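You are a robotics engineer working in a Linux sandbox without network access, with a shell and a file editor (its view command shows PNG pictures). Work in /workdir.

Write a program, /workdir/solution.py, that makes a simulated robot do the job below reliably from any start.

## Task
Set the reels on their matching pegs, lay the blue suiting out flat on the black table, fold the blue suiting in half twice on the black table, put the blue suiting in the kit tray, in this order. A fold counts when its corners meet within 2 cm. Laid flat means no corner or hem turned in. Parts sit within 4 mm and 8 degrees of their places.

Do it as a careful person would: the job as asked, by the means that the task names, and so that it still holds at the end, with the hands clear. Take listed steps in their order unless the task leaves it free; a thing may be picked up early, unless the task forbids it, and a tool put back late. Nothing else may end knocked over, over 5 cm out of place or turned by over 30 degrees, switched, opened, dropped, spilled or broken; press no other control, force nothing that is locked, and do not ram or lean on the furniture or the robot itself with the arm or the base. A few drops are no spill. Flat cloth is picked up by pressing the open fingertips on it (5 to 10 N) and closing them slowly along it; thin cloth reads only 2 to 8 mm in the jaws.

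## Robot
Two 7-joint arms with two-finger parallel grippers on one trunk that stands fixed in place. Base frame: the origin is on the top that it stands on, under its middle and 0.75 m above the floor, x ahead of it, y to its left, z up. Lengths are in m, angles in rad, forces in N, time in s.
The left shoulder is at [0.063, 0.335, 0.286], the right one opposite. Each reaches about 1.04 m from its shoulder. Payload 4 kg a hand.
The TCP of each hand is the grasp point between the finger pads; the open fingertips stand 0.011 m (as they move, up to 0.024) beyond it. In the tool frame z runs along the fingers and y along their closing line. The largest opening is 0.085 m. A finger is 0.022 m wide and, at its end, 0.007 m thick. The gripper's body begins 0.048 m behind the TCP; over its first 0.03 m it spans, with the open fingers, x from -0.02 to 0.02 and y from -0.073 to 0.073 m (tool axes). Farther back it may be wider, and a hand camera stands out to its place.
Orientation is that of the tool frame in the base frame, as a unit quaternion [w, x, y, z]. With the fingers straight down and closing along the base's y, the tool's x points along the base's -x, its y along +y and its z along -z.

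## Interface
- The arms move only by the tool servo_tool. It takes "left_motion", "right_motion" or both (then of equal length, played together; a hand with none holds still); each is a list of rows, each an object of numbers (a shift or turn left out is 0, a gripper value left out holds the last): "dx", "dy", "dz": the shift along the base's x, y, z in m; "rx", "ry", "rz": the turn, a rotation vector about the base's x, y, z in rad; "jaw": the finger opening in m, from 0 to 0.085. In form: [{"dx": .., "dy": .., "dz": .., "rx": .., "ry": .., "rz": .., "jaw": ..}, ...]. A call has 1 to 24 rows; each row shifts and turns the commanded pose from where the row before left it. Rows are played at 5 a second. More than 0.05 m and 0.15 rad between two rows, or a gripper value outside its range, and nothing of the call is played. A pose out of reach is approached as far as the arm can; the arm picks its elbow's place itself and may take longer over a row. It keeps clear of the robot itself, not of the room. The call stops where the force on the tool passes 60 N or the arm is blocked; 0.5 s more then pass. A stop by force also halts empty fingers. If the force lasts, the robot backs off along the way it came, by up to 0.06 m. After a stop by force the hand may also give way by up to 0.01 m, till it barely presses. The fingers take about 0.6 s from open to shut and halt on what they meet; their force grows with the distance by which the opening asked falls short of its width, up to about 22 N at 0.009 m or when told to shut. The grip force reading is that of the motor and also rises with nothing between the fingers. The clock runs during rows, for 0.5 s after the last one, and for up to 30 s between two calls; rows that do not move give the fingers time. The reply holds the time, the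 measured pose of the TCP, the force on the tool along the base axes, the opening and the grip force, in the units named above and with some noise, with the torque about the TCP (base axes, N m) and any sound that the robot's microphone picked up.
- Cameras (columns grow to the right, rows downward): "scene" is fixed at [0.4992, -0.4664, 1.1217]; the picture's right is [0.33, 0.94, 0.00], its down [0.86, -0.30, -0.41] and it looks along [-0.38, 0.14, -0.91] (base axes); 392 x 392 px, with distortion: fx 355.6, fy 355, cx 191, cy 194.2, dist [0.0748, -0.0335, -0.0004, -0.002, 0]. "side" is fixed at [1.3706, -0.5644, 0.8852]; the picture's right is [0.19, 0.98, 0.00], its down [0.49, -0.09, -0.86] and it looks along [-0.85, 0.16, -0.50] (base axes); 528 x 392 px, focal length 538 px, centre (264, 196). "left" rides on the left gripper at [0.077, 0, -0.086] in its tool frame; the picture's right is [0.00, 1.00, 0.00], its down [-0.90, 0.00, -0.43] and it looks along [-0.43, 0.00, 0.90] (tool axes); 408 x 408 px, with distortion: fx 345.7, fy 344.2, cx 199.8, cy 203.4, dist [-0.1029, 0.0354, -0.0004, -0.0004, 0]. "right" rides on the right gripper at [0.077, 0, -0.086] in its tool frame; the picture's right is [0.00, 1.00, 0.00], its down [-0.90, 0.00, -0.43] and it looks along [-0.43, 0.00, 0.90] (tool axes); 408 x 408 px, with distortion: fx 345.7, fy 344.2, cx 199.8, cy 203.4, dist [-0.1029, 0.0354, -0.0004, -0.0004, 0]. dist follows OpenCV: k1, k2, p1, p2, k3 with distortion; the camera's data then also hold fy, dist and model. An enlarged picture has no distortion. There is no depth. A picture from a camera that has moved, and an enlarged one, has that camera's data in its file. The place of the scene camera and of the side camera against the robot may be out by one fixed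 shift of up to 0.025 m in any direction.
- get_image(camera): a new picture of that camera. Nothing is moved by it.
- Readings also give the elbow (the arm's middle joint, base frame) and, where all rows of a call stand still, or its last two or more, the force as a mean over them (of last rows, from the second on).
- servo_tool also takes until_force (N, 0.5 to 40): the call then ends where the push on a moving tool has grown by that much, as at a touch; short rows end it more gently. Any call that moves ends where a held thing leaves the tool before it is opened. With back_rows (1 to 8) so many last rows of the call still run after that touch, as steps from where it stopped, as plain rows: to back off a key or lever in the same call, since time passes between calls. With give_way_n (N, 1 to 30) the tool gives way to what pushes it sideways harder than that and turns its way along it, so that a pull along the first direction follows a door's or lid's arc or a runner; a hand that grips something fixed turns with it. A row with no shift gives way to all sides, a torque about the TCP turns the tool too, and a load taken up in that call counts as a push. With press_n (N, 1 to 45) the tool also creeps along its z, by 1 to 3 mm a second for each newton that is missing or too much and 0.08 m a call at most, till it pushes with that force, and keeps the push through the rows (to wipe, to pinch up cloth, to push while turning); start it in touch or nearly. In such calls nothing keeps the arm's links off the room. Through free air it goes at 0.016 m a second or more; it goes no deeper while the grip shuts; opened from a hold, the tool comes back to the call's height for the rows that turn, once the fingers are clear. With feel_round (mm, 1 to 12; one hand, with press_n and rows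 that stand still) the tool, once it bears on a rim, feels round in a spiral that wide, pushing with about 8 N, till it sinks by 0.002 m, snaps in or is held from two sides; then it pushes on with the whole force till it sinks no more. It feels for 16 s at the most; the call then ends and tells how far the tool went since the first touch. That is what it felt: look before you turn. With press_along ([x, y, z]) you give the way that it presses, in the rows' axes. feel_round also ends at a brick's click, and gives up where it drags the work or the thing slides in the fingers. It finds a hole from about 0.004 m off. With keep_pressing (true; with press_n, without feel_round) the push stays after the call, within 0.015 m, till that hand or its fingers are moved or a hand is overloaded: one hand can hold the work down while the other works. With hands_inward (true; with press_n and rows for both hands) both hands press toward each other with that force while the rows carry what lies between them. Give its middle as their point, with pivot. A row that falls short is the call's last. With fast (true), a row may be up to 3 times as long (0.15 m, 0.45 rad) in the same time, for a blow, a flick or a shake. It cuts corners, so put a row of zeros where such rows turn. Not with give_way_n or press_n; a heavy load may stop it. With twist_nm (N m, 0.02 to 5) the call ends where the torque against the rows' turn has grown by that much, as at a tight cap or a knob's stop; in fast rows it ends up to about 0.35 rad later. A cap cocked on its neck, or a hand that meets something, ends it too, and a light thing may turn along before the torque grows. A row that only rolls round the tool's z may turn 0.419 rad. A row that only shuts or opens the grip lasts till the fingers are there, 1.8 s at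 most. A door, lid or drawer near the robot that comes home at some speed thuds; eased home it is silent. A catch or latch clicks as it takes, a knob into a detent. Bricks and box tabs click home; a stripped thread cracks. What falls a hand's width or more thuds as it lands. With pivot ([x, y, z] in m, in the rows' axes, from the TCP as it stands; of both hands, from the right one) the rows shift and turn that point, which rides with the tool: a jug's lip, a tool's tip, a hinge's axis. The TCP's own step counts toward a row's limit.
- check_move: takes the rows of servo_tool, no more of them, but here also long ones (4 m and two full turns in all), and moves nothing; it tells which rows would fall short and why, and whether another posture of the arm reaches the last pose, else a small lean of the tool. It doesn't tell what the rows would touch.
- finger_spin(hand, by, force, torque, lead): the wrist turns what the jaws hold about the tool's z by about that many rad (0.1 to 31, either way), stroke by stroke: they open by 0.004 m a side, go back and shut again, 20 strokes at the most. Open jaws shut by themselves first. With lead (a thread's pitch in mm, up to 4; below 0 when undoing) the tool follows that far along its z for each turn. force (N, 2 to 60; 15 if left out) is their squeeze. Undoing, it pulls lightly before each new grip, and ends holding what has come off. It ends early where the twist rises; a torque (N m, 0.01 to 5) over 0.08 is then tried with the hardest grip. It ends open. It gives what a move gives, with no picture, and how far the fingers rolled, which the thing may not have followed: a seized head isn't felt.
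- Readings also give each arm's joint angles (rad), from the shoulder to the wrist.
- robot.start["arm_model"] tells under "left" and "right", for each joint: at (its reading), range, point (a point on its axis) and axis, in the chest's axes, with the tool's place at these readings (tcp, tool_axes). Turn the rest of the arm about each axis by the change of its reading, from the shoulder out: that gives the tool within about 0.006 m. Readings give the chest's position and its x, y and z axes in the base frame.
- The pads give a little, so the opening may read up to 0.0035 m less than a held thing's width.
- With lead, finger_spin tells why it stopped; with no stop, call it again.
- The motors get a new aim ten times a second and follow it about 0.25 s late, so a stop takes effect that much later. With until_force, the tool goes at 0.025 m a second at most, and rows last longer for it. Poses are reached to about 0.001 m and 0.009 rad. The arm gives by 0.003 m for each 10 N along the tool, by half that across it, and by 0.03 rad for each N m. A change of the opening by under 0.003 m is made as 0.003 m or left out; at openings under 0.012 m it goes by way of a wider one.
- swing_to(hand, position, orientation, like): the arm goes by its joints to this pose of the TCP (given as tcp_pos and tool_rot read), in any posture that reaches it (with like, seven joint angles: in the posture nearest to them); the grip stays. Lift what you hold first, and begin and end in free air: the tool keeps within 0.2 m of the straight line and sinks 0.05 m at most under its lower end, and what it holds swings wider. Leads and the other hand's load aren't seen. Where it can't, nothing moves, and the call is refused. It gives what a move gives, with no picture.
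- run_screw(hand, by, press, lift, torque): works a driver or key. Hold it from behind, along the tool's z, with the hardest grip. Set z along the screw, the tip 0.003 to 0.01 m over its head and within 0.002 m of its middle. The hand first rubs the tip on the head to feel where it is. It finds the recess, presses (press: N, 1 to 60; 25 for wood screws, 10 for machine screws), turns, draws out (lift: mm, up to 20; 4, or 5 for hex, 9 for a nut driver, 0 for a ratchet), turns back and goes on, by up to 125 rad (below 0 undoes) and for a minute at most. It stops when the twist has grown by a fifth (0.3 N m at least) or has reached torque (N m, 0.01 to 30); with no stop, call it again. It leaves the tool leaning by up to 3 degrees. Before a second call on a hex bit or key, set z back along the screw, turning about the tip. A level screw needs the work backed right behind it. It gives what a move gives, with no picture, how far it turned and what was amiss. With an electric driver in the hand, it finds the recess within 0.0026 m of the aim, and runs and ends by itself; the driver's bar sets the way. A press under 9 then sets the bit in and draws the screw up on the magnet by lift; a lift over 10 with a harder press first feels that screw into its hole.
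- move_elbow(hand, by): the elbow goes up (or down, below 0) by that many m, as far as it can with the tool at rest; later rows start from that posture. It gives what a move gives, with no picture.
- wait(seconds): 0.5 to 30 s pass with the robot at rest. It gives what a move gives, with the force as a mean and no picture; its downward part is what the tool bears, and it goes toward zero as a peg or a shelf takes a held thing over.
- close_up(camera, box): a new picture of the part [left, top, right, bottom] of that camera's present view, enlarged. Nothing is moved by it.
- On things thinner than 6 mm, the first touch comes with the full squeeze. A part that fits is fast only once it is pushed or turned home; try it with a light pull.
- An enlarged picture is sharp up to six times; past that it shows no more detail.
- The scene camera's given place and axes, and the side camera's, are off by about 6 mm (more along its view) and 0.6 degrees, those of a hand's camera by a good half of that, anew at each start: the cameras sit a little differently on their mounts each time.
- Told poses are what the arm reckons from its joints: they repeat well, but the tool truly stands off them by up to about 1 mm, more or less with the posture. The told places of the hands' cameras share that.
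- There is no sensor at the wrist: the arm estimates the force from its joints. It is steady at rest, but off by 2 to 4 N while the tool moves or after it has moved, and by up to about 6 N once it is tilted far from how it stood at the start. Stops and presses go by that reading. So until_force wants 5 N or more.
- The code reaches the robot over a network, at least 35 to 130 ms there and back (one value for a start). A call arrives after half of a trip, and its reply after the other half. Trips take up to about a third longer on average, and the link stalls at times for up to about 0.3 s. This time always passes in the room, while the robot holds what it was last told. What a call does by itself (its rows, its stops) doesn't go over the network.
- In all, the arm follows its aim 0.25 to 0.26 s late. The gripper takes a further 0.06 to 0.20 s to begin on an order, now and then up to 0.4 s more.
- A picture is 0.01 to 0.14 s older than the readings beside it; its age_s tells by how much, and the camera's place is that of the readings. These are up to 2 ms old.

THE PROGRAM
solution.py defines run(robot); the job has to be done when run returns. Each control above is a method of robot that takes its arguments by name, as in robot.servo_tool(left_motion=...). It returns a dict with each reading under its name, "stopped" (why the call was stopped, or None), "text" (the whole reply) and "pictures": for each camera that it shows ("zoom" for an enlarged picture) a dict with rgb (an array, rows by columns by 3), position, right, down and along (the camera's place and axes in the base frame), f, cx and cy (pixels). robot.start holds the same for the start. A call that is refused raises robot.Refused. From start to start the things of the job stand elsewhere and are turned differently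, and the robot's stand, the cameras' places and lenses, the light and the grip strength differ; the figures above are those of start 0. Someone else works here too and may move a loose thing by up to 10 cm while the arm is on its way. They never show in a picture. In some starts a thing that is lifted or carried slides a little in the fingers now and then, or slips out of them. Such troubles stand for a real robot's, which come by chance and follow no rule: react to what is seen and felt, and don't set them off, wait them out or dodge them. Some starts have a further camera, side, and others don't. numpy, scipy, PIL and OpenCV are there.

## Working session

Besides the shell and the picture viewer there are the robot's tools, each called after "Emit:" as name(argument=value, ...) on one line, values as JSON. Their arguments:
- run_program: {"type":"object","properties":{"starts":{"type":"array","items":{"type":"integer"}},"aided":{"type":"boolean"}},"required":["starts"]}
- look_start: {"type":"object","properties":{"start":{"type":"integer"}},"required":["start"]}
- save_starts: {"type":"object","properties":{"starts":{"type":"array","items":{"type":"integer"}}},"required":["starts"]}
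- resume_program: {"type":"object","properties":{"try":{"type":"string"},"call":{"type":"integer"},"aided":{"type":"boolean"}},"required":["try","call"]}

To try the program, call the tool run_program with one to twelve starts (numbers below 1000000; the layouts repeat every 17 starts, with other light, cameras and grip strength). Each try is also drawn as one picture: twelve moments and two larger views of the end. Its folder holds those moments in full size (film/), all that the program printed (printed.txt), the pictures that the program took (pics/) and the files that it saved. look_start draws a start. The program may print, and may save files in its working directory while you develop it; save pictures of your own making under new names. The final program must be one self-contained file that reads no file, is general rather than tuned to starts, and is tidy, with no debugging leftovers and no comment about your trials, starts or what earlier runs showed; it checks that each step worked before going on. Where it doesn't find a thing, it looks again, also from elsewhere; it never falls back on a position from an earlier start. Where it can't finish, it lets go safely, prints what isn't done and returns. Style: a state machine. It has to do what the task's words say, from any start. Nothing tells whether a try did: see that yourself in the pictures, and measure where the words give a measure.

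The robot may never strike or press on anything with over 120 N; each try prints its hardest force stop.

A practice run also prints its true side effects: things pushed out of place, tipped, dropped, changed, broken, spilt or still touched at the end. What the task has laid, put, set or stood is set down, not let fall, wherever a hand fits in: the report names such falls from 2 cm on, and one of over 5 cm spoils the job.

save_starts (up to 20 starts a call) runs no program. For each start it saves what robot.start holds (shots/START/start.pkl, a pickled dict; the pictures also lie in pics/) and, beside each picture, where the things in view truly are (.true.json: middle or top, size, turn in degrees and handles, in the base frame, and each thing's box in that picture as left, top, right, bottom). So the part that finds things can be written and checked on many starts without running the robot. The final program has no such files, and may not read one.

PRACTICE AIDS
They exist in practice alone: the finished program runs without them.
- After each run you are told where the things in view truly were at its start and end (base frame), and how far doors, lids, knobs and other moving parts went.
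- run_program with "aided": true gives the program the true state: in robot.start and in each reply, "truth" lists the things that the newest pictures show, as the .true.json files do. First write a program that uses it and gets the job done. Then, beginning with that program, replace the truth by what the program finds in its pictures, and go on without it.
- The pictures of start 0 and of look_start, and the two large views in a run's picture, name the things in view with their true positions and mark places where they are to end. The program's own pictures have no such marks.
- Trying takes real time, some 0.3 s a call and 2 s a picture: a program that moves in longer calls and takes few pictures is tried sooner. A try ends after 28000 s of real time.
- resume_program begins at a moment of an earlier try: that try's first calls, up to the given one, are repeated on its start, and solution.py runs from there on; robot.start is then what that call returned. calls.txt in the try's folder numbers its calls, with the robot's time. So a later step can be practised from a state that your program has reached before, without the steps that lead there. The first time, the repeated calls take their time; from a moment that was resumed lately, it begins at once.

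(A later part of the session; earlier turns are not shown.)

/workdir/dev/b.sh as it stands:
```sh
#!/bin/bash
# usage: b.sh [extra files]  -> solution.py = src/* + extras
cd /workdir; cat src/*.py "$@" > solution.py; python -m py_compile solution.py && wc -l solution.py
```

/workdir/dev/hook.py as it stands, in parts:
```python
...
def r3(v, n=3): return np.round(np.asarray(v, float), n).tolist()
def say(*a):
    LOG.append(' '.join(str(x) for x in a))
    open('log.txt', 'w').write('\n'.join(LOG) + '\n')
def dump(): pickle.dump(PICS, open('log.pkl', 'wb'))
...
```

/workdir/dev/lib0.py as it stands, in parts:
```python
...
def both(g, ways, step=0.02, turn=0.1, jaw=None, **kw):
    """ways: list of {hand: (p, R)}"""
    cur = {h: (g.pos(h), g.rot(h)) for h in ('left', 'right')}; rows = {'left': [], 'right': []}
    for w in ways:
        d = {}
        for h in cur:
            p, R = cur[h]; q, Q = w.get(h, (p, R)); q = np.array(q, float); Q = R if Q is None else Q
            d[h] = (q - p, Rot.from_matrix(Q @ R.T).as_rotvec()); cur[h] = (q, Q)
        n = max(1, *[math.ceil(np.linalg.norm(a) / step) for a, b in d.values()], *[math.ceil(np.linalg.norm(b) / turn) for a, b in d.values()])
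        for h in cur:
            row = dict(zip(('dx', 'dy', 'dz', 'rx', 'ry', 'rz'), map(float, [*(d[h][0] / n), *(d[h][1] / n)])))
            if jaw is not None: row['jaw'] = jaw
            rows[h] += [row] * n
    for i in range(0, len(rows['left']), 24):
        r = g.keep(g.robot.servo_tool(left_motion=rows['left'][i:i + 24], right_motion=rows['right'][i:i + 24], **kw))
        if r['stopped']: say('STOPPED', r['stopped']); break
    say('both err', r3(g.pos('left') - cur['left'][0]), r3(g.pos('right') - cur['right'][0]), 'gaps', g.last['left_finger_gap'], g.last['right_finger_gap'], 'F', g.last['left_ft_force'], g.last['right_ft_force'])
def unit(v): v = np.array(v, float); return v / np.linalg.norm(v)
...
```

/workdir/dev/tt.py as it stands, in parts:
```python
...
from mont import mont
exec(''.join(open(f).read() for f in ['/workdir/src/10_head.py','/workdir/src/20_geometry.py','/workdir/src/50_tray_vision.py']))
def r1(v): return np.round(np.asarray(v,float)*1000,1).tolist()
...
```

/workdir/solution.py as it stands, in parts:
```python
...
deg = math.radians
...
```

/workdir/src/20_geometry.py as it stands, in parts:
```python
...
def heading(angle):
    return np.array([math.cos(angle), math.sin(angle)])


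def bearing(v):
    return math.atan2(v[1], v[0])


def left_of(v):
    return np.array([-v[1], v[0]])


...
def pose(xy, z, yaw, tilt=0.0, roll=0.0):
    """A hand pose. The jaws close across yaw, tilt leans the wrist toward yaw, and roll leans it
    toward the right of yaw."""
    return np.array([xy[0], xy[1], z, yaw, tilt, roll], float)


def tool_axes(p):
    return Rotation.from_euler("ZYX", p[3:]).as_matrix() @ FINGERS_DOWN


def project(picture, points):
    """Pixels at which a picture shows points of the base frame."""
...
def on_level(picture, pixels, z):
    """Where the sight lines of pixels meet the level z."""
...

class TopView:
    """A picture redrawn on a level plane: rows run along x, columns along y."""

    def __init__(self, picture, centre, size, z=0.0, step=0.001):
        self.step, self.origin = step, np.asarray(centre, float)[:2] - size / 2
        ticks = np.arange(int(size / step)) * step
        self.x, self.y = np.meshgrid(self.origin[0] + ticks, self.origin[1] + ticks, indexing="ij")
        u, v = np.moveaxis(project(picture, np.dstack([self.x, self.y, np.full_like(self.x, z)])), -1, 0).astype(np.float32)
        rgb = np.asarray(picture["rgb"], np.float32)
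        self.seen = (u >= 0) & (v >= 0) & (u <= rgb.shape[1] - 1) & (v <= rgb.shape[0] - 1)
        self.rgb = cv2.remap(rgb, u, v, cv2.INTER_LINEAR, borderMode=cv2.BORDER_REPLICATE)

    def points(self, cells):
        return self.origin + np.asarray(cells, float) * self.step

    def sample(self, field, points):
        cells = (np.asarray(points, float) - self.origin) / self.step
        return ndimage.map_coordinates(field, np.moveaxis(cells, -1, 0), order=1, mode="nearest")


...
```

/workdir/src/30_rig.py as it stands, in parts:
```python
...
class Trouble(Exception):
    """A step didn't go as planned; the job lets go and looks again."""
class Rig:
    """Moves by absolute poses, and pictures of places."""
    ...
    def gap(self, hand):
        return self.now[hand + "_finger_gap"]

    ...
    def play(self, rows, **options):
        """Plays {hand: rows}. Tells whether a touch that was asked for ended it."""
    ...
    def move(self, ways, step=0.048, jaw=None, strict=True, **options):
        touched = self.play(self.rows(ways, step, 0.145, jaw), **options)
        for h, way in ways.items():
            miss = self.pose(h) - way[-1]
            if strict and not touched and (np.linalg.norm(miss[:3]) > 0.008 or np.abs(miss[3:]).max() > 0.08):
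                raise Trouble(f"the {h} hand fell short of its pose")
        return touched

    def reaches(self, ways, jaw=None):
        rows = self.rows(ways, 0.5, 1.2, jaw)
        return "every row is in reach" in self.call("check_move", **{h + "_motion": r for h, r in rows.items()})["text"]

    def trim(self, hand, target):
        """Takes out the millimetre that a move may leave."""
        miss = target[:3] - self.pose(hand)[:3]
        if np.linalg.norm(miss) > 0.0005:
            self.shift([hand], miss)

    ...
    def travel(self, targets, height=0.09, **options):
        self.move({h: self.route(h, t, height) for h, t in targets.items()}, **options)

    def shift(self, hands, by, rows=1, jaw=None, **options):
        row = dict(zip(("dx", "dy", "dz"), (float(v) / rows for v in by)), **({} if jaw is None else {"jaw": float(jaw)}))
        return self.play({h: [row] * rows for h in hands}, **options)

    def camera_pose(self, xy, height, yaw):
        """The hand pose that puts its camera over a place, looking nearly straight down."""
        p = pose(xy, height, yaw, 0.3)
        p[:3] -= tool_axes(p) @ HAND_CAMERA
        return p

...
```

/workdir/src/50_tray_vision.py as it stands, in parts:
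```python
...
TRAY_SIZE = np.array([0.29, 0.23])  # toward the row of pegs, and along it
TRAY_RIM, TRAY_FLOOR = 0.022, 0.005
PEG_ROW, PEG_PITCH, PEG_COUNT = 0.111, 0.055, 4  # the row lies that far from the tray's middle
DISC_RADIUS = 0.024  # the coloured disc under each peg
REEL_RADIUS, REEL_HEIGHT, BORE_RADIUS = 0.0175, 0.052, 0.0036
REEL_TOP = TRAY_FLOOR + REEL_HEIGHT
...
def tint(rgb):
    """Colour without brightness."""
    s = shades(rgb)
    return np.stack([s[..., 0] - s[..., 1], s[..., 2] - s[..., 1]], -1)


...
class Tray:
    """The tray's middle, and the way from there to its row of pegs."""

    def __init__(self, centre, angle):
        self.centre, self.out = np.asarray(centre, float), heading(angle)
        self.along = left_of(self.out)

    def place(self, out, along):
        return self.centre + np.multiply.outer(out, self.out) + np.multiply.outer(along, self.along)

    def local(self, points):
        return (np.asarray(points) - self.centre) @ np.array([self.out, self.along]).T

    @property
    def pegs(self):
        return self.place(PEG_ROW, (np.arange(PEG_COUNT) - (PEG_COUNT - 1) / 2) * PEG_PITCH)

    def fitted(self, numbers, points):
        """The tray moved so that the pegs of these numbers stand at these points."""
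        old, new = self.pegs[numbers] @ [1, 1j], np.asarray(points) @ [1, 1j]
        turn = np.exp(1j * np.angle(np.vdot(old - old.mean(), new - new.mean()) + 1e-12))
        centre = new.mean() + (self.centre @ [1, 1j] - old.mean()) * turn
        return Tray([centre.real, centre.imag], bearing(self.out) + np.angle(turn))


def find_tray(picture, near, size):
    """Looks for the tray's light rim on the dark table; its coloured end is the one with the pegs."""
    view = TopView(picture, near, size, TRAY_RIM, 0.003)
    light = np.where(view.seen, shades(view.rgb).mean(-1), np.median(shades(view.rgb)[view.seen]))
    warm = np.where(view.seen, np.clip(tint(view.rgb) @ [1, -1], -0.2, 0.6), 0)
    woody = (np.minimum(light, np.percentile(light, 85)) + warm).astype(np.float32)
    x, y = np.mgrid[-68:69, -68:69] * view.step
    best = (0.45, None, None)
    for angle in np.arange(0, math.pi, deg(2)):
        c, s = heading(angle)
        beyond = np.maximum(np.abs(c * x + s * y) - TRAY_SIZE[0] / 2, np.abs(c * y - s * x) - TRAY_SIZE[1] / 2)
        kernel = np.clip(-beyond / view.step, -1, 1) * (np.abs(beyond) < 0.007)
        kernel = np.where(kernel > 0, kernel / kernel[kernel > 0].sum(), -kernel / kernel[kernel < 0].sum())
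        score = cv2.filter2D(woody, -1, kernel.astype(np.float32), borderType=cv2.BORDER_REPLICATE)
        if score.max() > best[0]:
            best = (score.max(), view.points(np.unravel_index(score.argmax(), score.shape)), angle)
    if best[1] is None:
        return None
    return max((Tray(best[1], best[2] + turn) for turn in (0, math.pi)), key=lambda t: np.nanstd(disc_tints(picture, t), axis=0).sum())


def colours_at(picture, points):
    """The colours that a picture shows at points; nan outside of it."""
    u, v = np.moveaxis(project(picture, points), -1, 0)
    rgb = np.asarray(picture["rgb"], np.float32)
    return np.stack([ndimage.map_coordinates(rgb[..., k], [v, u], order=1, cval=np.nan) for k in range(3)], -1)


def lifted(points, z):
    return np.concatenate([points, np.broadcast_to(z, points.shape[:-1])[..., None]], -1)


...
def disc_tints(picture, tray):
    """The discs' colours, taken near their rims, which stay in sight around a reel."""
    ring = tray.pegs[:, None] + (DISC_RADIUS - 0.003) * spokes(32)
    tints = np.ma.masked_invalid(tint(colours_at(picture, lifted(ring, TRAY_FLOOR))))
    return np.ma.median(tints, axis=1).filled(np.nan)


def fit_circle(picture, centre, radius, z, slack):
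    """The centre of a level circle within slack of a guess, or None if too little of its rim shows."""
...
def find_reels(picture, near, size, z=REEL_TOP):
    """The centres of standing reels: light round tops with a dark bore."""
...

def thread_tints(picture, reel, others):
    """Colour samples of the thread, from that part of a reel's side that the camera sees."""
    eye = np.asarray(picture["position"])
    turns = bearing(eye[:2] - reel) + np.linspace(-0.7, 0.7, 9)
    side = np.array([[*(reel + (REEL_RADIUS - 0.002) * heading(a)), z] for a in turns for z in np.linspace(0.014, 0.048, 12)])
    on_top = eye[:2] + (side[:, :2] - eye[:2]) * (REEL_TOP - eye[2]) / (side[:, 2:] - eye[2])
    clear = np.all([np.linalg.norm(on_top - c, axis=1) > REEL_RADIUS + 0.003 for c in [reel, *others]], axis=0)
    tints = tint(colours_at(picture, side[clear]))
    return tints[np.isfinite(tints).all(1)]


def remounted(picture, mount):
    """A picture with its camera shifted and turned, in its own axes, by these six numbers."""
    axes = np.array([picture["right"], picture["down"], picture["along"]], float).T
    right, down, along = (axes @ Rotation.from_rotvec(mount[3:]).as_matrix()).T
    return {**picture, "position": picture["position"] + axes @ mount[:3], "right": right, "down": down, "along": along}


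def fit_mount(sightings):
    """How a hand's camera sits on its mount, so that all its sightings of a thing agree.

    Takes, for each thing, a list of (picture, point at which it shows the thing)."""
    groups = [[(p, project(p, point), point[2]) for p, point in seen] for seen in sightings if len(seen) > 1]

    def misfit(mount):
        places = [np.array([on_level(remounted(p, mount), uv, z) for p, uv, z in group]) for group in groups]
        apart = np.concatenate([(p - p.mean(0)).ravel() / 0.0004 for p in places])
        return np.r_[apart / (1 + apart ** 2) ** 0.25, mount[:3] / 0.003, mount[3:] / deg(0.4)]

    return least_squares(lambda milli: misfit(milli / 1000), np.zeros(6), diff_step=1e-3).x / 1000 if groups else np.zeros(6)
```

```bash
cd /workdir; python - <<'E'
s=open('src/50_tray_vision.py').read()
a=s.index('def remounted'); b=s.index('def fit_mount')
rem=s[a:b]; s=s[:a]+s[b:]
g=open('src/20_geometry.py').read()
g=g.replace('class TopView:',rem+'class TopView:')
open('src/20_geometry.py','w').write(g)
s=s.replace('''    @property
    def pegs(self):''','''    def floor_at(self, point):
        return TRAY_FLOOR if (np.abs(self.local(point)) < TRAY_SIZE / 2).all() else 0.0

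    @property
    def pegs(self):''')
s=s.replace('''key=lambda t: np.nanstd(disc_tints(picture, t), axis=0).sum())''','''key=lambda t: np.nan_to_num(np.ptp(disc_tints(picture, t), axis=0)).sum())''')
s=s.replace('''    tints = np.ma.masked_invalid(tint(colours_at(picture, lifted(ring, TRAY_FLOOR))))
    return np.ma.median(tints, axis=1).filled(np.nan)''','''    return np.ma.masked_invalid(tint(colours_at(picture, lifted(ring, TRAY_FLOOR)))).mean(1).filled(0.0)''')
s=s.replace("np.nan_to_num(np.ptp(disc_tints(picture, t), axis=0)).sum()","np.ptp(disc_tints(picture, t), axis=0).sum()")
s+='''

class TraySurvey:
    """What several pictures of one hand's camera tell: its mount, the tray and the standing reels."""

    def __init__(self, pictures, near):
        trays = [find_tray(p, near, 0.6) for p in pictures]
        self.tray = trays[0]
        if self.tray is None or any(t and np.linalg.norm(t.centre - self.tray.centre) > 0.025 for t in trays):
            raise Trouble("the tray isn't where it was")
        discs, reels = [[] for _ in range(PEG_COUNT)], []
        for picture, tray in zip(pictures, trays):
            for k, peg in enumerate(tray.pegs if tray and tray.out @ self.tray.out > 0.9 else []):
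                centre = fit_circle(picture, peg, DISC_RADIUS, TRAY_FLOOR, 0.005)
                discs[k] += [] if centre is None else [(picture, np.r_[centre, TRAY_FLOOR])]
            for centre in find_reels(picture, self.tray.centre, 0.56):
                known = [r for r in reels if np.linalg.norm(r[0][1][:2] - centre) < 0.02]
                reels += [] if known else [[]]
                (known or reels)[-1].append((picture, self.at_true_height(picture, centre)))
        reels = sorted((r for r in reels if len(r) > 1), key=len, reverse=True)[:PEG_COUNT]
        self.mount = fit_mount(reels + discs)
        self.reels = [self.place(r) for r in reels]
        pegs = {k: self.place(d) for k, d in enumerate(discs) if len(d) > 1}
        pegs.update({k: r for k, p in enumerate(self.tray.pegs) for r in self.reels if np.linalg.norm(r - p) < 0.014})
        if len(pegs) < 2:
            raise Trouble("the pegs don't show")
        self.tray = self.tray.fitted(list(pegs), list(pegs.values()))
        pictures = [remounted(p, self.mount) for p in pictures]
        self.disc_tints = disc_tints(pictures[0], self.tray)
        self.threads = [np.concatenate([thread_tints(p, r, self.reels) for p in pictures]) for r in self.reels]

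    def at_true_height(self, picture, centre):
        z = self.tray.floor_at(centre) + REEL_HEIGHT
        return np.r_[on_level(picture, project(picture, [*centre, REEL_TOP]), z), z]

    def place(self, sightings):
        return np.median([on_level(remounted(p, self.mount), project(p, point), point[2]) for p, point in sightings], axis=0)

    def match(self, discs):
        """{peg number: place of the reel of its colour}. Thread is duller than the paint."""
        wanted = 0.4 * np.median(discs, axis=0) + 0.6 * discs
        cost = np.zeros((len(self.reels), PEG_COUNT))
        for k, (reel, thread) in enumerate(zip(self.reels, self.threads)):
            cost[k] = ((np.median(thread, axis=0) - wanted) ** 2).sum(1) if len(thread) >= 15 else 0.0
            cost[k] -= 0.05 * (np.linalg.norm(self.tray.pegs - reel, axis=1) < 0.006)
        return {int(peg): self.reels[k] for k, peg in zip(*linear_sum_assignment(cost))}
'''
s=s.replace("for c in [reel, *others]], axis=0)","for c in reels], axis=0)").replace("def thread_tints(picture, reel, others)","def thread_tints(picture, reel, reels)")
open('src/50_tray_vision.py','w').write(s)
E
cat > src/60_reels.py <<'E'


# ---------------------------------------------------------------- the reels

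REEL_GRIP = REEL_HEIGHT + 0.002  # the TCP stands this high over the foot of a reel that it holds
PEG_TIP = 0.04
REEL_HOLDS = [(180, 0), (210, 0), (210, -10), (240, -12), (150, 0), (210, -18), (120, 0), (90, 0)]  # yaw and tilt, degrees


def clearance(way, things):
    """How near a broken line comes to any of some places."""
    line = np.concatenate([np.linspace(a[:2], b[:2], 30) for a, b in zip(way, way[1:])])
    return min((np.linalg.norm(line - t, axis=1).min() for t in things), default=1.0)


class ReelStates:
    """The left hand sets the reels on their pegs."""

    def locate_tray(self):
        rig = self.rig
        scene = rig.picture("scene")
        tray = find_tray(scene, [0.15, 0.0], 1.0) if self.visits["locate_tray"] == 1 else None
        for y in (0.0, -0.15, 0.15):
            if tray is None:
                rig.travel({"left": rig.camera_pose([0.22, y], 0.55, deg(20))}, height=0.2, strict=False)
                tray = find_tray(rig.picture("left"), [0.22, y], 0.7)
        if tray is None:
            raise Trouble("the tray doesn't show")
        self.tray = tray
        return self.survey_tray

    def survey_tray(self):
        """Looks at the tray from three sides, which also tells how the camera sits on the hand."""
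        rig, pictures = self.rig, []
        self.fallback = self.locate_tray
        yaws = sorted(map(deg, (30, 120, 210)), key=lambda yaw: abs(yaw - rig.pose("left")[3]))
        for yaw, z in zip(yaws, (0.31, 0.27, 0.23)):
            rig.travel({"left": pose(self.tray.centre, z, yaw, 0.22)}, height=0.14, jaw=0.085, strict=False)
            pictures.append(rig.picture("left"))
        survey = TraySurvey(pictures, self.tray.centre)
        rig.mount["left"] = rig.mount["left"] + survey.mount
        self.discs = survey.disc_tints if self.discs is None else self.discs
        self.tray, self.reels = survey.tray, survey.match(self.discs)
        self.fallback = self.survey_tray
        if len(self.reels) < PEG_COUNT:
            return self.stand_reel_up
        return self.take_reel if self.loose_reels() else self.reels_done

    def loose_reels(self):
        return [k for k, place in self.reels.items() if np.linalg.norm(place - self.tray.pegs[k]) > 0.004]

    def carry_way(self, k):
        """Where reel k goes: in at its peg from the side of the open floor, or aside if that peg is taken."""
        others = [place for j, place in self.reels.items() if j != k]
        peg = self.tray.pegs[k]
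        way = [self.reels[k], peg - 0.045 * self.tray.out, peg]
        if clearance([peg, peg], others) < 0.03:
            way = [self.reels[k], self.free_spot(others)]
        return way, clearance(way, others) > 2 * REEL_RADIUS + 0.005

    def free_spot(self, others):
        spots = [self.tray.place(a, b) for a in (-0.03, 0.02, -0.08) for b in (0.0, -0.055, 0.055)]
        return max(spots, key=lambda s: min(clearance([s, s], others), 0.09))

    def take_reel(self):
        rig = self.rig
        k = max(self.loose_reels(), key=lambda k: (len(self.carry_way(k)[0]), self.carry_way(k)[1], self.tray.local(self.reels[k])[0]))
        way, low = self.carry_way(k)
        floor = self.tray.floor_at(way[0])
        others = [place for j, place in self.reels.items() if j != k] + list(self.tray.pegs)
        for yaw, tilt in np.radians(REEL_HOLDS):
            fingers = [way[0] + 0.03 * left_of(heading(yaw)) * side for side in (-1, 1)]
            poses = [pose(way[0], z, yaw, tilt) for z in (0.13, floor + REEL_GRIP)] + [pose(way[-1], z, yaw, tilt) for z in (0.12, REEL_GRIP)]
            if min(clearance([f, f], [o for o in others if np.linalg.norm(o - way[0]) > 0.02]) for f in fingers) > 0.024 and rig.reaches({"left": poses}, 0.05):
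                break
        else:
            raise Trouble("no hold reaches both the reel and its peg")
        rig.travel({"left": poses[0]}, height=0.13, jaw=0.052)
        seen = find_reels(rig.picture("left"), way[0], 0.06, floor + REEL_HEIGHT)
        if not seen or np.linalg.norm(seen[0] - way[0]) > 0.005:
            raise Trouble("the reel isn't where it was")
        self.reels[k] = seen[0]
        grip = pose(seen[0], floor + REEL_GRIP, yaw, tilt)
        rig.move({"left": [grip + [0, 0, 0.035, 0, 0, 0]]})
        if rig.move({"left": [grip]}, until_force=10):
            raise Trouble("the fingers met something on the way down to the reel")
        rig.trim("left", grip)
        rig.play({"left": [{"jaw": 0.04}, {"jaw": 0.02}]})
        if abs(rig.gap("left") - 2 * REEL_RADIUS) > 0.006:
            raise Trouble("the jaws didn't shut on the reel")
        at = rig.pose("left")
        foot = np.r_[seen[0], floor] - at[:3]
        foot[:2] -= (foot[:2] @ left_of(heading(yaw))) * left_of(heading(yaw))  # the jaws centre it
        self.held = (k, grip, tool_axes(at).T @ foot, low)
        return self.set_reel

    def set_reel(self):
        rig = self.rig
        k, grip, foot, low = self.held
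        way = self.carry_way(k)[0]

        def with_foot_at(xy, z, turned):
            return np.r_[np.r_[xy, z] - tool_axes(turned) @ foot, turned[3:]]

        height = (PEG_TIP if low else REEL_TOP) + 0.008
        rig.move({"left": [with_foot_at(p, height, grip) for p in way]}, step=0.025)
        picture = rig.picture("left")
        at = rig.pose("left")
        top = at[:3] + tool_axes(at) @ foot + [0, 0, REEL_HEIGHT]
        seen = find_reels(picture, top, 0.05, top[2])
        disc = fit_circle(picture, way[-1], DISC_RADIUS, TRAY_FLOOR, 0.003)
        say('in hand', k, [r3((s - top[:2]) * 1000, 1) for s in seen], 'disc', None if disc is None else r3((disc - way[-1]) * 1000, 1), 'gap', rig.gap('left'), 'foot', r3(foot * 1000, 1), 'off', r3((top[:2] - way[-1]) * 1000, 1), r3(np.degrees(at[3:]), 1), 't', rig.now['time'])
        rig.trim("left", with_foot_at(way[-1], height, at))
        seat = with_foot_at(way[-1], TRAY_FLOOR + 0.001, at)
        touched = rig.move({"left": [seat]}, step=0.01, until_force=6)
        say('  down', touched, r3((rig.pose('left') - seat)[:3] * 1000, 1), rig.now['left_ft_force'])
        if rig.pose("left")[2] - seat[2] > 0.015:
            rig.shift(["left"], [0, 0, 0.002])
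            rig.play({"left": [{}]}, press_n=8, press_along=[0, 0, -1], feel_round=5)
            say('  felt', rig.now['text'][:300])
            rig.move({"left": [np.r_[rig.pose("left")[:2], seat[2:]]]}, step=0.01, until_force=8)
        if rig.pose("left")[2] - seat[2] > 0.015:
            raise Trouble("the reel didn't go onto its peg")
        self.leave_reel()
        self.reels[k] = way[-1]
        return self.take_reel if self.loose_reels() else self.survey_tray

    def leave_reel(self):
        self.rig.play({"left": [{"jaw": 0.044}, {"dz": 0.03}, {"dz": 0.04}]})
        self.held = None

    def put_reel_back(self):
        rig, grip = self.rig, self.held[1]
        if rig.gap("left") > 0.028:
            rig.travel({"left": grip + [0, 0, 0.035, 0, 0, 0]}, height=0.13, step=0.025, strict=False)
            rig.move({"left": [grip]}, step=0.01, until_force=6, strict=False)
        self.leave_reel()

    def stand_reel_up(self):
        raise Trouble("a reel is missing")
E
cat > src/90_job.py <<'E'


# ---------------------------------------------------------------- the job


class Job(ReelStates):
    """Each state is a method that does one step, checks it and returns the next state."""

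    def __init__(self, robot):
        self.rig, self.visits = Rig(robot), Counter()
        self.to_do = ["set the reels on their pegs", "lay the suiting flat", "fold it twice", "put it in the tray"]
        self.fallback = self.locate_tray  # where to go on from after trouble
        self.tray = self.discs = self.held = None
        self.reels = {}

    def run(self):
        state = self.locate_tray
        while state is not None:
            self.visits[state.__name__] += 1
            if self.visits[state.__name__] > 12:
                break
            try:
                state = state()
            except Trouble as trouble:
                print(f"{state.__name__}: {trouble}")
                state = self.recover
        print("not done: " + "; ".join(self.to_do) if self.to_do else "done")

    def recover(self):
        if self.held:
            self.put_reel_back()
        return self.fallback

    def reels_done(self):
        return None


def run(robot):
    Job(robot).run()
E
cat > dev/x3.py <<'E'
_print = print
def print(*a): say(*a)
def run(robot):
    job = Job(robot)
    try: job.run()
    finally:
        say('mount', r3(job.rig.mount['left'] * 1000, 1), dict(job.visits), job.rig.now['time'])
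        dump()
E
dev/b.sh dev/hook.py dev/x3.py
python - <<'E'
import sys,glob,pickle,time
exec(''.join(open(f).read() for f in sorted(glob.glob('/workdir/src/*.py'))))
for n in list(range(17))+[17,19,21,26,34,51,68,85,102,119,136,1000,2001,30002,400003]:
    s=pickle.load(open(f'/workdir/shots/{n}/start.pkl','rb')); import json
    T=[t for t in json.load(open(f'/workdir/shots/{n}/pics/000_scene.true.json'))['things'] if t['name']=='kit tray' and 'centre' in t]
    t0=time.time(); tr=find_tray(s['pictures']['scene'],[0.15,0],1.0)
    print(n, None if tr is None else (np.round((tr.centre-T[0]['centre'][:2])*1000).tolist(), round((math.degrees(bearing(tr.out))-90-T[0]['yaw']+180)%360-180)),end='; ')
print(time.time()-t0)
for r in sorted(glob.glob('/workdir/runs/025*')):
    L=pickle.load(open(r+'/log.pkl','rb')); T={}
    for e in L:
        for t in e['truth']: T[t['name']+('_top' if 'top' in t else '')]=t
    t0=time.time(); S=TraySurvey([e['pic'] for e in L[:3]],T['kit tray']['centre'][:2]); M=S.match(S.disc_tints)
    print(r[-7:],[np.round((M[k]-T[n+' thread reel']['centre'][:2])*1000,1).tolist() for k,n in enumerate(['purple','orange','teal','cream'])],round(time.time()-t0,1))
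E
```

```text
859 solution.py
0 ([-12.0, -27.0], 0); 1 ([21.0, -9.0], -1); 2 ([-4.0, 2.0], 1); 3 ([6.0, 14.0], 0); 4 ([0.0, 9.0], 0); 5 ([-29.0, -18.0], 1); 6 ([10.0, 13.0], -1); 7 ([33.0, 4.0], 0); 8 ([4.0, 2.0], -1); 9 ([-12.0, -5.0], 0); 10 ([-12.0, 17.0], 1); 11 ([5.0, 4.0], 0); 12 ([0.0, 15.0], 1); 13 ([1.0, -5.0], 0); 14 ([6.0, 15.0], 0); 15 ([22.0, -2.0], -1); 16 ([-14.0, 3.0], -1); 17 ([12.0, 3.0], 0); 19 ([-7.0, 5.0], 1); 21 ([3.0, -15.0], 0); 26 ([-42.0, 10.0], 1); 34 ([15.0, -6.0], 0); 51 ([21.0, 9.0], 0); 68 ([6.0, -9.0], 0); 85 ([9.0, 6.0], 0); 102 ([-6.0, 9.0], 0); 119 ([3.0, 0.0], 0); 136 ([-6.0, -12.0], 0); 1000 ([24.0, -3.0], 0); 2001 ([-18.0, -3.0], 1); 30002 ([15.0, -6.0], 0); 400003 ([-0.0, -6.0], 1); 0.5520126819610596
_start1 [[-0.7, 0.1], [-0.5, -0.3], [-0.6, 0.4], [-0.7, 0.2]] 1.7
start10 [[0.9, -0.7], [-0.1, -0.9], [0.6, -1.5], [0.9, -1.5]] 1.7
start11 [[-1.2, 0.8], [-0.3, 0.5], [0.5, 1.4], [-0.5, 1.2]] 1.7
start13 [[-0.6, -0.6], [0.3, 0.5], [-0.3, 0.8], [-1.0, 0.0]] 1.6
start16 [[0.6, -0.2], [0.1, -0.1], [0.7, -0.8], [0.4, -0.6]] 1.8
_start2 [[1.1, 0.0], [1.0, 1.4], [-0.3, 1.5], [0.0, 0.3]] 2.0
_start6 [[0.3, -0.1], [0.2, -0.6], [0.2, -0.8], [0.2, -0.1]] 1.9
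_start8 [[-1.0, 1.3], [-0.9, -0.3], [0.1, -0.3], [-0.9, 1.4]] 1.8
```

Emit:
run_program(starts=[206,210,204,211,212,217,215,203], aided=true)

```text
start 206: the program ran to its end; ended at 79 s after 62 calls; force stops 0; side effects: none; picture: runs/026_start206/film.png
truly, at the start (base frame, m): kit tray middle [0.221, -0.154, 0.02], turned 89.0 degrees; cream thread reel middle [0.292, -0.105, 0.031], turned 89.0 degrees; teal thread reel middle [0.283, -0.21, 0.031], turned 89.0 degrees; orange thread reel middle [0.201, -0.196, 0.031], turned 89.0 degrees; purple thread reel middle [0.21, -0.098, 0.031], turned 89.0 degrees; blue suiting middle [0.09, -0.758, 0.013], its own corners [[0.029, -0.821, 0.004], [0.01, -0.695, 0.014], [0.05, -0.722, 0.02], [0.215, -0.829, 0.0]], 32% lying open; black table top [-0.057, -0.128, 0.0], turned 90.0 degrees; kit tray top [0.252, -0.155, 0.005], turned 89.0 degrees
truly, at the end (base frame, m): kit tray middle [0.221, -0.154, 0.02], turned 89.0 degrees; cream thread reel middle [0.108, -0.236, 0.031], turned 90.0 degrees; teal thread reel middle [0.109, -0.18, 0.031], turned 89.0 degrees; orange thread reel middle [0.109, -0.126, 0.031], turned 89.0 degrees; purple thread reel middle [0.11, -0.071, 0.031], turned 89.0 degrees; blue suiting middle [0.09, -0.758, 0.013], its own corners [[0.029, -0.821, 0.004], [0.01, -0.695, 0.014], [0.05, -0.722, 0.02], [0.215, -0.829, 0.0]], 32% lying open; black table top [-0.057, -0.128, 0.0], turned 90.0 degrees; kit tray top [0.252, -0.155, 0.005], turned 89.0 degrees; narrow cloth offcut middle [-0.065, -0.171, 0.001], its own corners [[0.005, -0.225, 0.001], [-0.049, -0.122, 0.002], [-0.132, -0.151, 0.0], [-0.134, -0.205, 0.012]], 100% lying open; small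 card sheet middle [-0.107, -0.345, 0.0], its own corners [[0.025, -0.47, 0.0], [-0.034, -0.179, 0.0], [-0.24, -0.221, 0.001], [-0.18, -0.512, 0.0]], 100% lying open; large cloth offcut middle [-0.165, -0.123, 0.004], its own corners [[-0.119, -0.205, 0.011], [-0.08, -0.1, 0.003], [-0.233, -0.014, 0.002], [-0.242, -0.16, 0.001]], 100% lying open

start 210: the program ran to its end; ended at 188 s after 122 calls; force stops 0; side effects: none; picture: runs/026_start210/film.png
truly, at the start (base frame, m): kit tray middle [0.183, -0.093, 0.02], turned 179.0 degrees; cream thread reel middle [0.134, -0.022, 0.031], turned 179.0 degrees; teal thread reel middle [0.239, -0.032, 0.031], turned 179.0 degrees; orange thread reel middle [0.224, -0.114, 0.031], turned 179.0 degrees; purple thread reel middle [0.126, -0.104, 0.031], turned 179.0 degrees; blue suiting middle [0.062, -0.809, 0.013], its own corners [[-0.023, -0.846, 0.0], [0.011, -0.722, 0.0], [0.031, -0.721, 0.002], [0.159, -0.913, 0.0]], 33% lying open; black table top [-0.057, -0.228, 0.0], turned 90.0 degrees; kit tray top [0.183, -0.063, 0.005], turned 179.0 degrees
truly, at the end (base frame, m): kit tray middle [0.183, -0.093, 0.02], turned 179.0 degrees; cream thread reel middle [0.263, -0.208, 0.031], turned 178.0 degrees; teal thread reel middle [0.208, -0.206, 0.031], turned 179.0 degrees; orange thread reel middle [0.153, -0.206, 0.031], turned 179.0 degrees; purple thread reel middle [0.098, -0.205, 0.031], turned 179.0 degrees; blue suiting middle [0.062, -0.809, 0.013], its own corners [[-0.023, -0.846, 0.0], [0.011, -0.722, 0.0], [0.031, -0.721, 0.002], [0.159, -0.913, 0.0]], 33% lying open; black table top [-0.057, -0.228, 0.0], turned 90.0 degrees; kit tray top [0.183, -0.063, 0.005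], turned 179.0 degrees; narrow cloth offcut middle [-0.065, -0.271, 0.001], its own corners [[0.005, -0.325, 0.001], [-0.049, -0.222, 0.002], [-0.132, -0.251, 0.0], [-0.134, -0.305, 0.012]], 100% lying open; large cloth offcut middle [-0.165, -0.223, 0.004], its own corners [[-0.119, -0.305, 0.011], [-0.08, -0.2, 0.003], [-0.233, -0.114, 0.002], [-0.242, -0.26, 0.001]], 100% lying open

start 204: the program ran to its end; ended at 74 s after 57 calls; force stops 0; side effects: none; picture: runs/026_start204/film.png
truly, at the start (base frame, m): kit tray middle [0.19, -0.056, 0.02], turned -4.0 degrees; cream thread reel middle [0.235, -0.129, 0.031], turned -4.0 degrees; teal thread reel middle [0.131, -0.114, 0.031], turned -4.0 degrees; orange thread reel middle [0.149, -0.033, 0.031], turned -4.0 degrees; purple thread reel middle [0.246, -0.048, 0.031], turned -4.0 degrees; blue suiting middle [0.043, -0.79, 0.013], its own corners [[-0.052, -0.8, 0.0], [-0.028, -0.708, 0.0], [0.006, -0.696, 0.003], [0.137, -0.892, 0.0]], 33% lying open; black table top [-0.057, -0.129, 0.0], turned 90.0 degrees; kit tray top [0.188, -0.086, 0.005], turned -4.0 degrees
truly, at the end (base frame, m): kit tray middle [0.189, -0.054, 0.02], turned -4.0 degrees; cream thread reel middle [0.114, 0.064, 0.031], turned -4.0 degrees; teal thread reel middle [0.169, 0.059, 0.031], turned -9.0 degrees; orange thread reel middle [0.224, 0.057, 0.031], turned -5.0 degrees; purple thread reel middle [0.279, 0.052, 0.031], turned -5.0 degrees; blue suiting middle [0.043, -0.79, 0.013], its own corners [[-0.052, -0.8, 0.0], [-0.028, -0.708, 0.0], [0.006, -0.696, 0.003], [0.137, -0.892, 0.0]], 33% lying open; black table top [-0.057, -0.129, 0.0], turned 90.0 degrees; kit tray top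 [0.188, -0.084, 0.005], turned -4.0 degrees; narrow cloth offcut middle [-0.065, -0.171, 0.001], its own corners [[0.006, -0.225, 0.001], [-0.049, -0.122, 0.002], [-0.132, -0.151, 0.0], [-0.134, -0.205, 0.012]], 100% lying open; large cloth offcut middle [-0.165, -0.124, 0.004], its own corners [[-0.119, -0.205, 0.011], [-0.08, -0.1, 0.003], [-0.233, -0.014, 0.002], [-0.242, -0.16, 0.001]], 100% lying open

start 211: the program ran to its end; ended at 80 s after 60 calls; force stops 0; side effects: none; picture: runs/026_start211/film.png
truly, at the start (base frame, m): kit tray middle [0.19, -0.018, 0.02], turned -174.0 degrees; cream thread reel middle [0.133, 0.046, 0.031], turned -174.0 degrees; teal thread reel middle [0.238, 0.05, 0.031], turned -174.0 degrees; orange thread reel middle [0.234, -0.033, 0.031], turned -174.0 degrees; purple thread reel middle [0.136, -0.036, 0.031], turned -174.0 degrees; blue suiting middle [0.013, -0.764, 0.014], its own corners [[-0.054, -0.803, 0.0], [-0.077, -0.708, 0.022], [-0.045, -0.712, 0.002], [0.139, -0.829, 0.0]], 29% lying open; black table top [-0.057, -0.128, 0.0], turned 90.0 degrees; kit tray top [0.187, 0.012, 0.005], turned -174.0 degrees
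truly, at the end (base frame, m): kit tray middle [0.19, -0.017, 0.02], turned -174.0 degrees; cream thread reel middle [0.286, -0.119, 0.031], turned -173.0 degrees; teal thread reel middle [0.23, -0.125, 0.031], turned -173.0 degrees; orange thread reel middle [0.176, -0.131, 0.031], turned -173.0 degrees; purple thread reel middle [0.122, -0.138, 0.031], turned -172.0 degrees; blue suiting middle [0.013, -0.764, 0.014], its own corners [[-0.054, -0.803, 0.0], [-0.077, -0.708, 0.022], [-0.045, -0.712, 0.002], [0.139, -0.829, 0.0]], 29% lying open; black table top [-0.057, -0.128, 0.0], turned 90.0 degrees; kit tray top [0.187, 0.013, 0.005], turned -174.0 degrees; narrow cloth offcut middle [-0.065, -0.171, 0.001], its own corners [[0.005, -0.225, 0.001], [-0.049, -0.122, 0.002], [-0.132, -0.151, 0.0], [-0.134, -0.205, 0.012]], 100% lying open; large cloth offcut middle [-0.165, -0.123, 0.004], its own corners [[-0.119, -0.205, 0.011], [-0.08, -0.1, 0.003], [-0.233, -0.014, 0.002], [-0.242, -0.16, 0.001]], 100% lying open; narrow tape roll middle [-0.127, 0.177, 0.004], turned 28.0 degrees

start 212: the program ran to its end; ended at 78 s after 60 calls; force stops 0; side effects: none; picture: runs/026_start212/film.png
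truly, at the start (base frame, m): kit tray middle [0.21, -0.091, 0.02], turned 165.0 degrees; cream thread reel middle [0.181, -0.01, 0.031], turned 165.0 degrees; teal thread reel middle [0.28, -0.045, 0.031], turned 165.0 degrees; orange thread reel middle [0.246, -0.121, 0.031], turned 165.0 degrees; purple thread reel middle [0.153, -0.088, 0.031], turned 165.0 degrees; blue suiting middle [0.03, -0.778, 0.014], its own corners [[-0.055, -0.815, 0.008], [-0.047, -0.7, 0.02], [-0.013, -0.707, 0.0], [0.145, -0.828, 0.0]], 27% lying open; black table top [-0.057, -0.129, 0.0], turned 90.0 degrees; kit tray top [0.218, -0.061, 0.005], turned 165.0 degrees
truly, at the end (base frame, m): kit tray middle [0.211, -0.089, 0.02], turned 165.0 degrees; cream thread reel middle [0.261, -0.218, 0.031], turned 165.0 degrees; teal thread reel middle [0.207, -0.204, 0.031], turned 165.0 degrees; orange thread reel middle [0.154, -0.189, 0.031], turned 165.0 degrees; purple thread reel middle [0.101, -0.175, 0.031], turned 165.0 degrees; blue suiting middle [0.03, -0.778, 0.014], its own corners [[-0.055, -0.815, 0.008], [-0.047, -0.7, 0.02], [-0.013, -0.707, 0.0], [0.145, -0.828, 0.0]], 27% lying open; black table top [-0.057, -0.129, 0.0], turned 90.0 degrees; kit tray top [0.219, -0.06, 0.005], turned 165.0 degrees; narrow cloth offcut middle [-0.065, -0.171, 0.001], its own corners [[0.006, -0.225, 0.001], [-0.049, -0.122, 0.002], [-0.132, -0.151, 0.0], [-0.134, -0.205, 0.012]], 100% lying open; large cloth offcut middle [-0.165, -0.124, 0.004], its own corners [[-0.119, -0.205, 0.011], [-0.08, -0.1, 0.003], [-0.233, -0.014, 0.002], [-0.242, -0.16, 0.001]], 100% lying open

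start 217: the program ran to its end; ended at 80 s after 60 calls; force stops 0; side effects: none; picture: runs/026_start217/film.png
truly, at the start (base frame, m): kit tray middle [0.204, -0.096, 0.02], turned -172.0 degrees; cream thread reel middle [0.144, -0.034, 0.031], turned -172.0 degrees; teal thread reel middle [0.249, -0.027, 0.031], turned -172.0 degrees; orange thread reel middle [0.248, -0.11, 0.031], turned -172.0 degrees; purple thread reel middle [0.15, -0.116, 0.031], turned -172.0 degrees; blue suiting middle [0.028, -0.827, 0.015], its own corners [[-0.064, -0.821, 0.001], [0.007, -0.726, 0.0], [0.001, -0.757, 0.011], [0.103, -0.94, -0.003]], 28% lying open; black table top [-0.057, -0.128, 0.0], turned 90.0 degrees; kit tray top [0.2, -0.066, 0.005], turned -172.0 degrees
truly, at the end (base frame, m): kit tray middle [0.204, -0.096, 0.02], turned -172.0 degrees; cream thread reel middle [0.301, -0.195, 0.031], turned -166.0 degrees; teal thread reel middle [0.247, -0.203, 0.031], turned -170.0 degrees; orange thread reel middle [0.192, -0.21, 0.031], turned -170.0 degrees; purple thread reel middle [0.138, -0.218, 0.031], turned -171.0 degrees; blue suiting middle [0.028, -0.827, 0.015], its own corners [[-0.064, -0.821, 0.001], [0.007, -0.726, 0.0], [0.001, -0.757, 0.011], [0.103, -0.94, -0.003]], 28% lying open; black table top [-0.057, -0.128, 0.0], turned 90.0 degrees; kit tray top [0.199, -0.066, 0.005], turned -172.0 degrees; narrow cloth offcut middle [-0.065, -0.171, 0.001], its own corners [[0.005, -0.225, 0.001], [-0.049, -0.122, 0.002], [-0.132, -0.151, 0.0], [-0.134, -0.205, 0.012]], 100% lying open; large cloth offcut middle [-0.165, -0.123, 0.004], its own corners [[-0.119, -0.205, 0.011], [-0.08, -0.1, 0.003], [-0.233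, -0.014, 0.002], [-0.242, -0.16, 0.001]], 100% lying open

start 215: the program ran to its end; ended at 133 s after 88 calls; force stops 0; side effects: none; picture: runs/026_start215/film.png
truly, at the start (base frame, m): kit tray middle [0.227, -0.012, 0.02], turned -4.0 degrees; cream thread reel middle [0.271, -0.086, 0.031], turned -4.0 degrees; teal thread reel middle [0.167, -0.07, 0.031], turned -4.0 degrees; orange thread reel middle [0.187, 0.011, 0.031], turned -4.0 degrees; purple thread reel middle [0.284, -0.005, 0.031], turned -4.0 degrees; blue suiting middle [0.1, -0.777, 0.016], its own corners [[0.012, -0.791, 0.001], [0.039, -0.688, 0.0], [0.064, -0.714, 0.003], [0.182, -0.885, 0.003]], 27% lying open; black table top [-0.057, -0.129, 0.0], turned 90.0 degrees; kit tray top [0.225, -0.043, 0.005], turned -4.0 degrees
truly, at the end (base frame, m): kit tray middle [0.228, -0.011, 0.02], turned -5.0 degrees; cream thread reel middle [0.155, 0.108, 0.031], turned -6.0 degrees; teal thread reel middle [0.21, 0.103, 0.031], turned -5.0 degrees; orange thread reel middle [0.265, 0.099, 0.031], turned -5.0 degrees; purple thread reel middle [0.319, 0.094, 0.031], turned -5.0 degrees; blue suiting middle [0.1, -0.777, 0.016], its own corners [[0.012, -0.791, 0.001], [0.039, -0.688, 0.0], [0.064, -0.714, 0.003], [0.182, -0.885, 0.003]], 27% lying open; black table top [-0.057, -0.129, 0.0], turned 90.0 degrees; kit tray top [0.225, -0.042, 0.005], turned -5.0 degrees; narrow cloth offcut middle [-0.065, -0.171, 0.001], its own corners [[0.006, -0.225, 0.001], [-0.049, -0.122, 0.002], [-0.132, -0.151, 0.0], [-0.134, -0.205, 0.012]], 100% lying open

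start 203: the program ran to its end; ended at 77 s after 59 calls; force stops 0; side effects: none; picture: runs/026_start203/film.png
truly, at the start (base frame, m): kit tray middle [0.234, -0.107, 0.02], turned 1.0 degrees; cream thread reel middle [0.286, -0.176, 0.031], turned 1.0 degrees; teal thread reel middle [0.18, -0.17, 0.031], turned 1.0 degrees; orange thread reel middle [0.192, -0.088, 0.031], turned 1.0 degrees; purple thread reel middle [0.29, -0.094, 0.031], turned 1.0 degrees; blue suiting middle [0.037, -0.708, 0.012], its own corners [[-0.043, -0.736, 0.0], [-0.028, -0.631, 0.0], [0.005, -0.647, 0.034], [0.156, -0.796, 0.0]], 35% lying open; black table top [-0.057, -0.129, 0.0], turned 90.0 degrees; kit tray top [0.235, -0.137, 0.005], turned 1.0 degrees
truly, at the end (base frame, m): kit tray middle [0.234, -0.108, 0.02], turned 1.0 degrees; cream thread reel middle [0.149, 0.001, 0.031], turned 2.0 degrees; teal thread reel middle [0.204, 0.003, 0.031], turned 2.0 degrees; orange thread reel middle [0.259, 0.003, 0.031], turned 9.0 degrees; purple thread reel middle [0.314, 0.005, 0.031], turned 2.0 degrees; blue suiting middle [0.037, -0.708, 0.012], its own corners [[-0.043, -0.736, 0.0], [-0.028, -0.631, 0.0], [0.005, -0.647, 0.034], [0.156, -0.796, 0.0]], 35% lying open; black table top [-0.057, -0.129, 0.0], turned 90.0 degrees; kit tray top [0.235, -0.139, 0.005], turned 1.0 degrees; narrow cloth offcut middle [-0.065, -0.171, 0.001], its own corners [[0.006, -0.225, 0.001], [-0.049, -0.122, 0.002], [-0.132, -0.151, 0.0], [-0.134, -0.205, 0.012]], 100% lying open
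```

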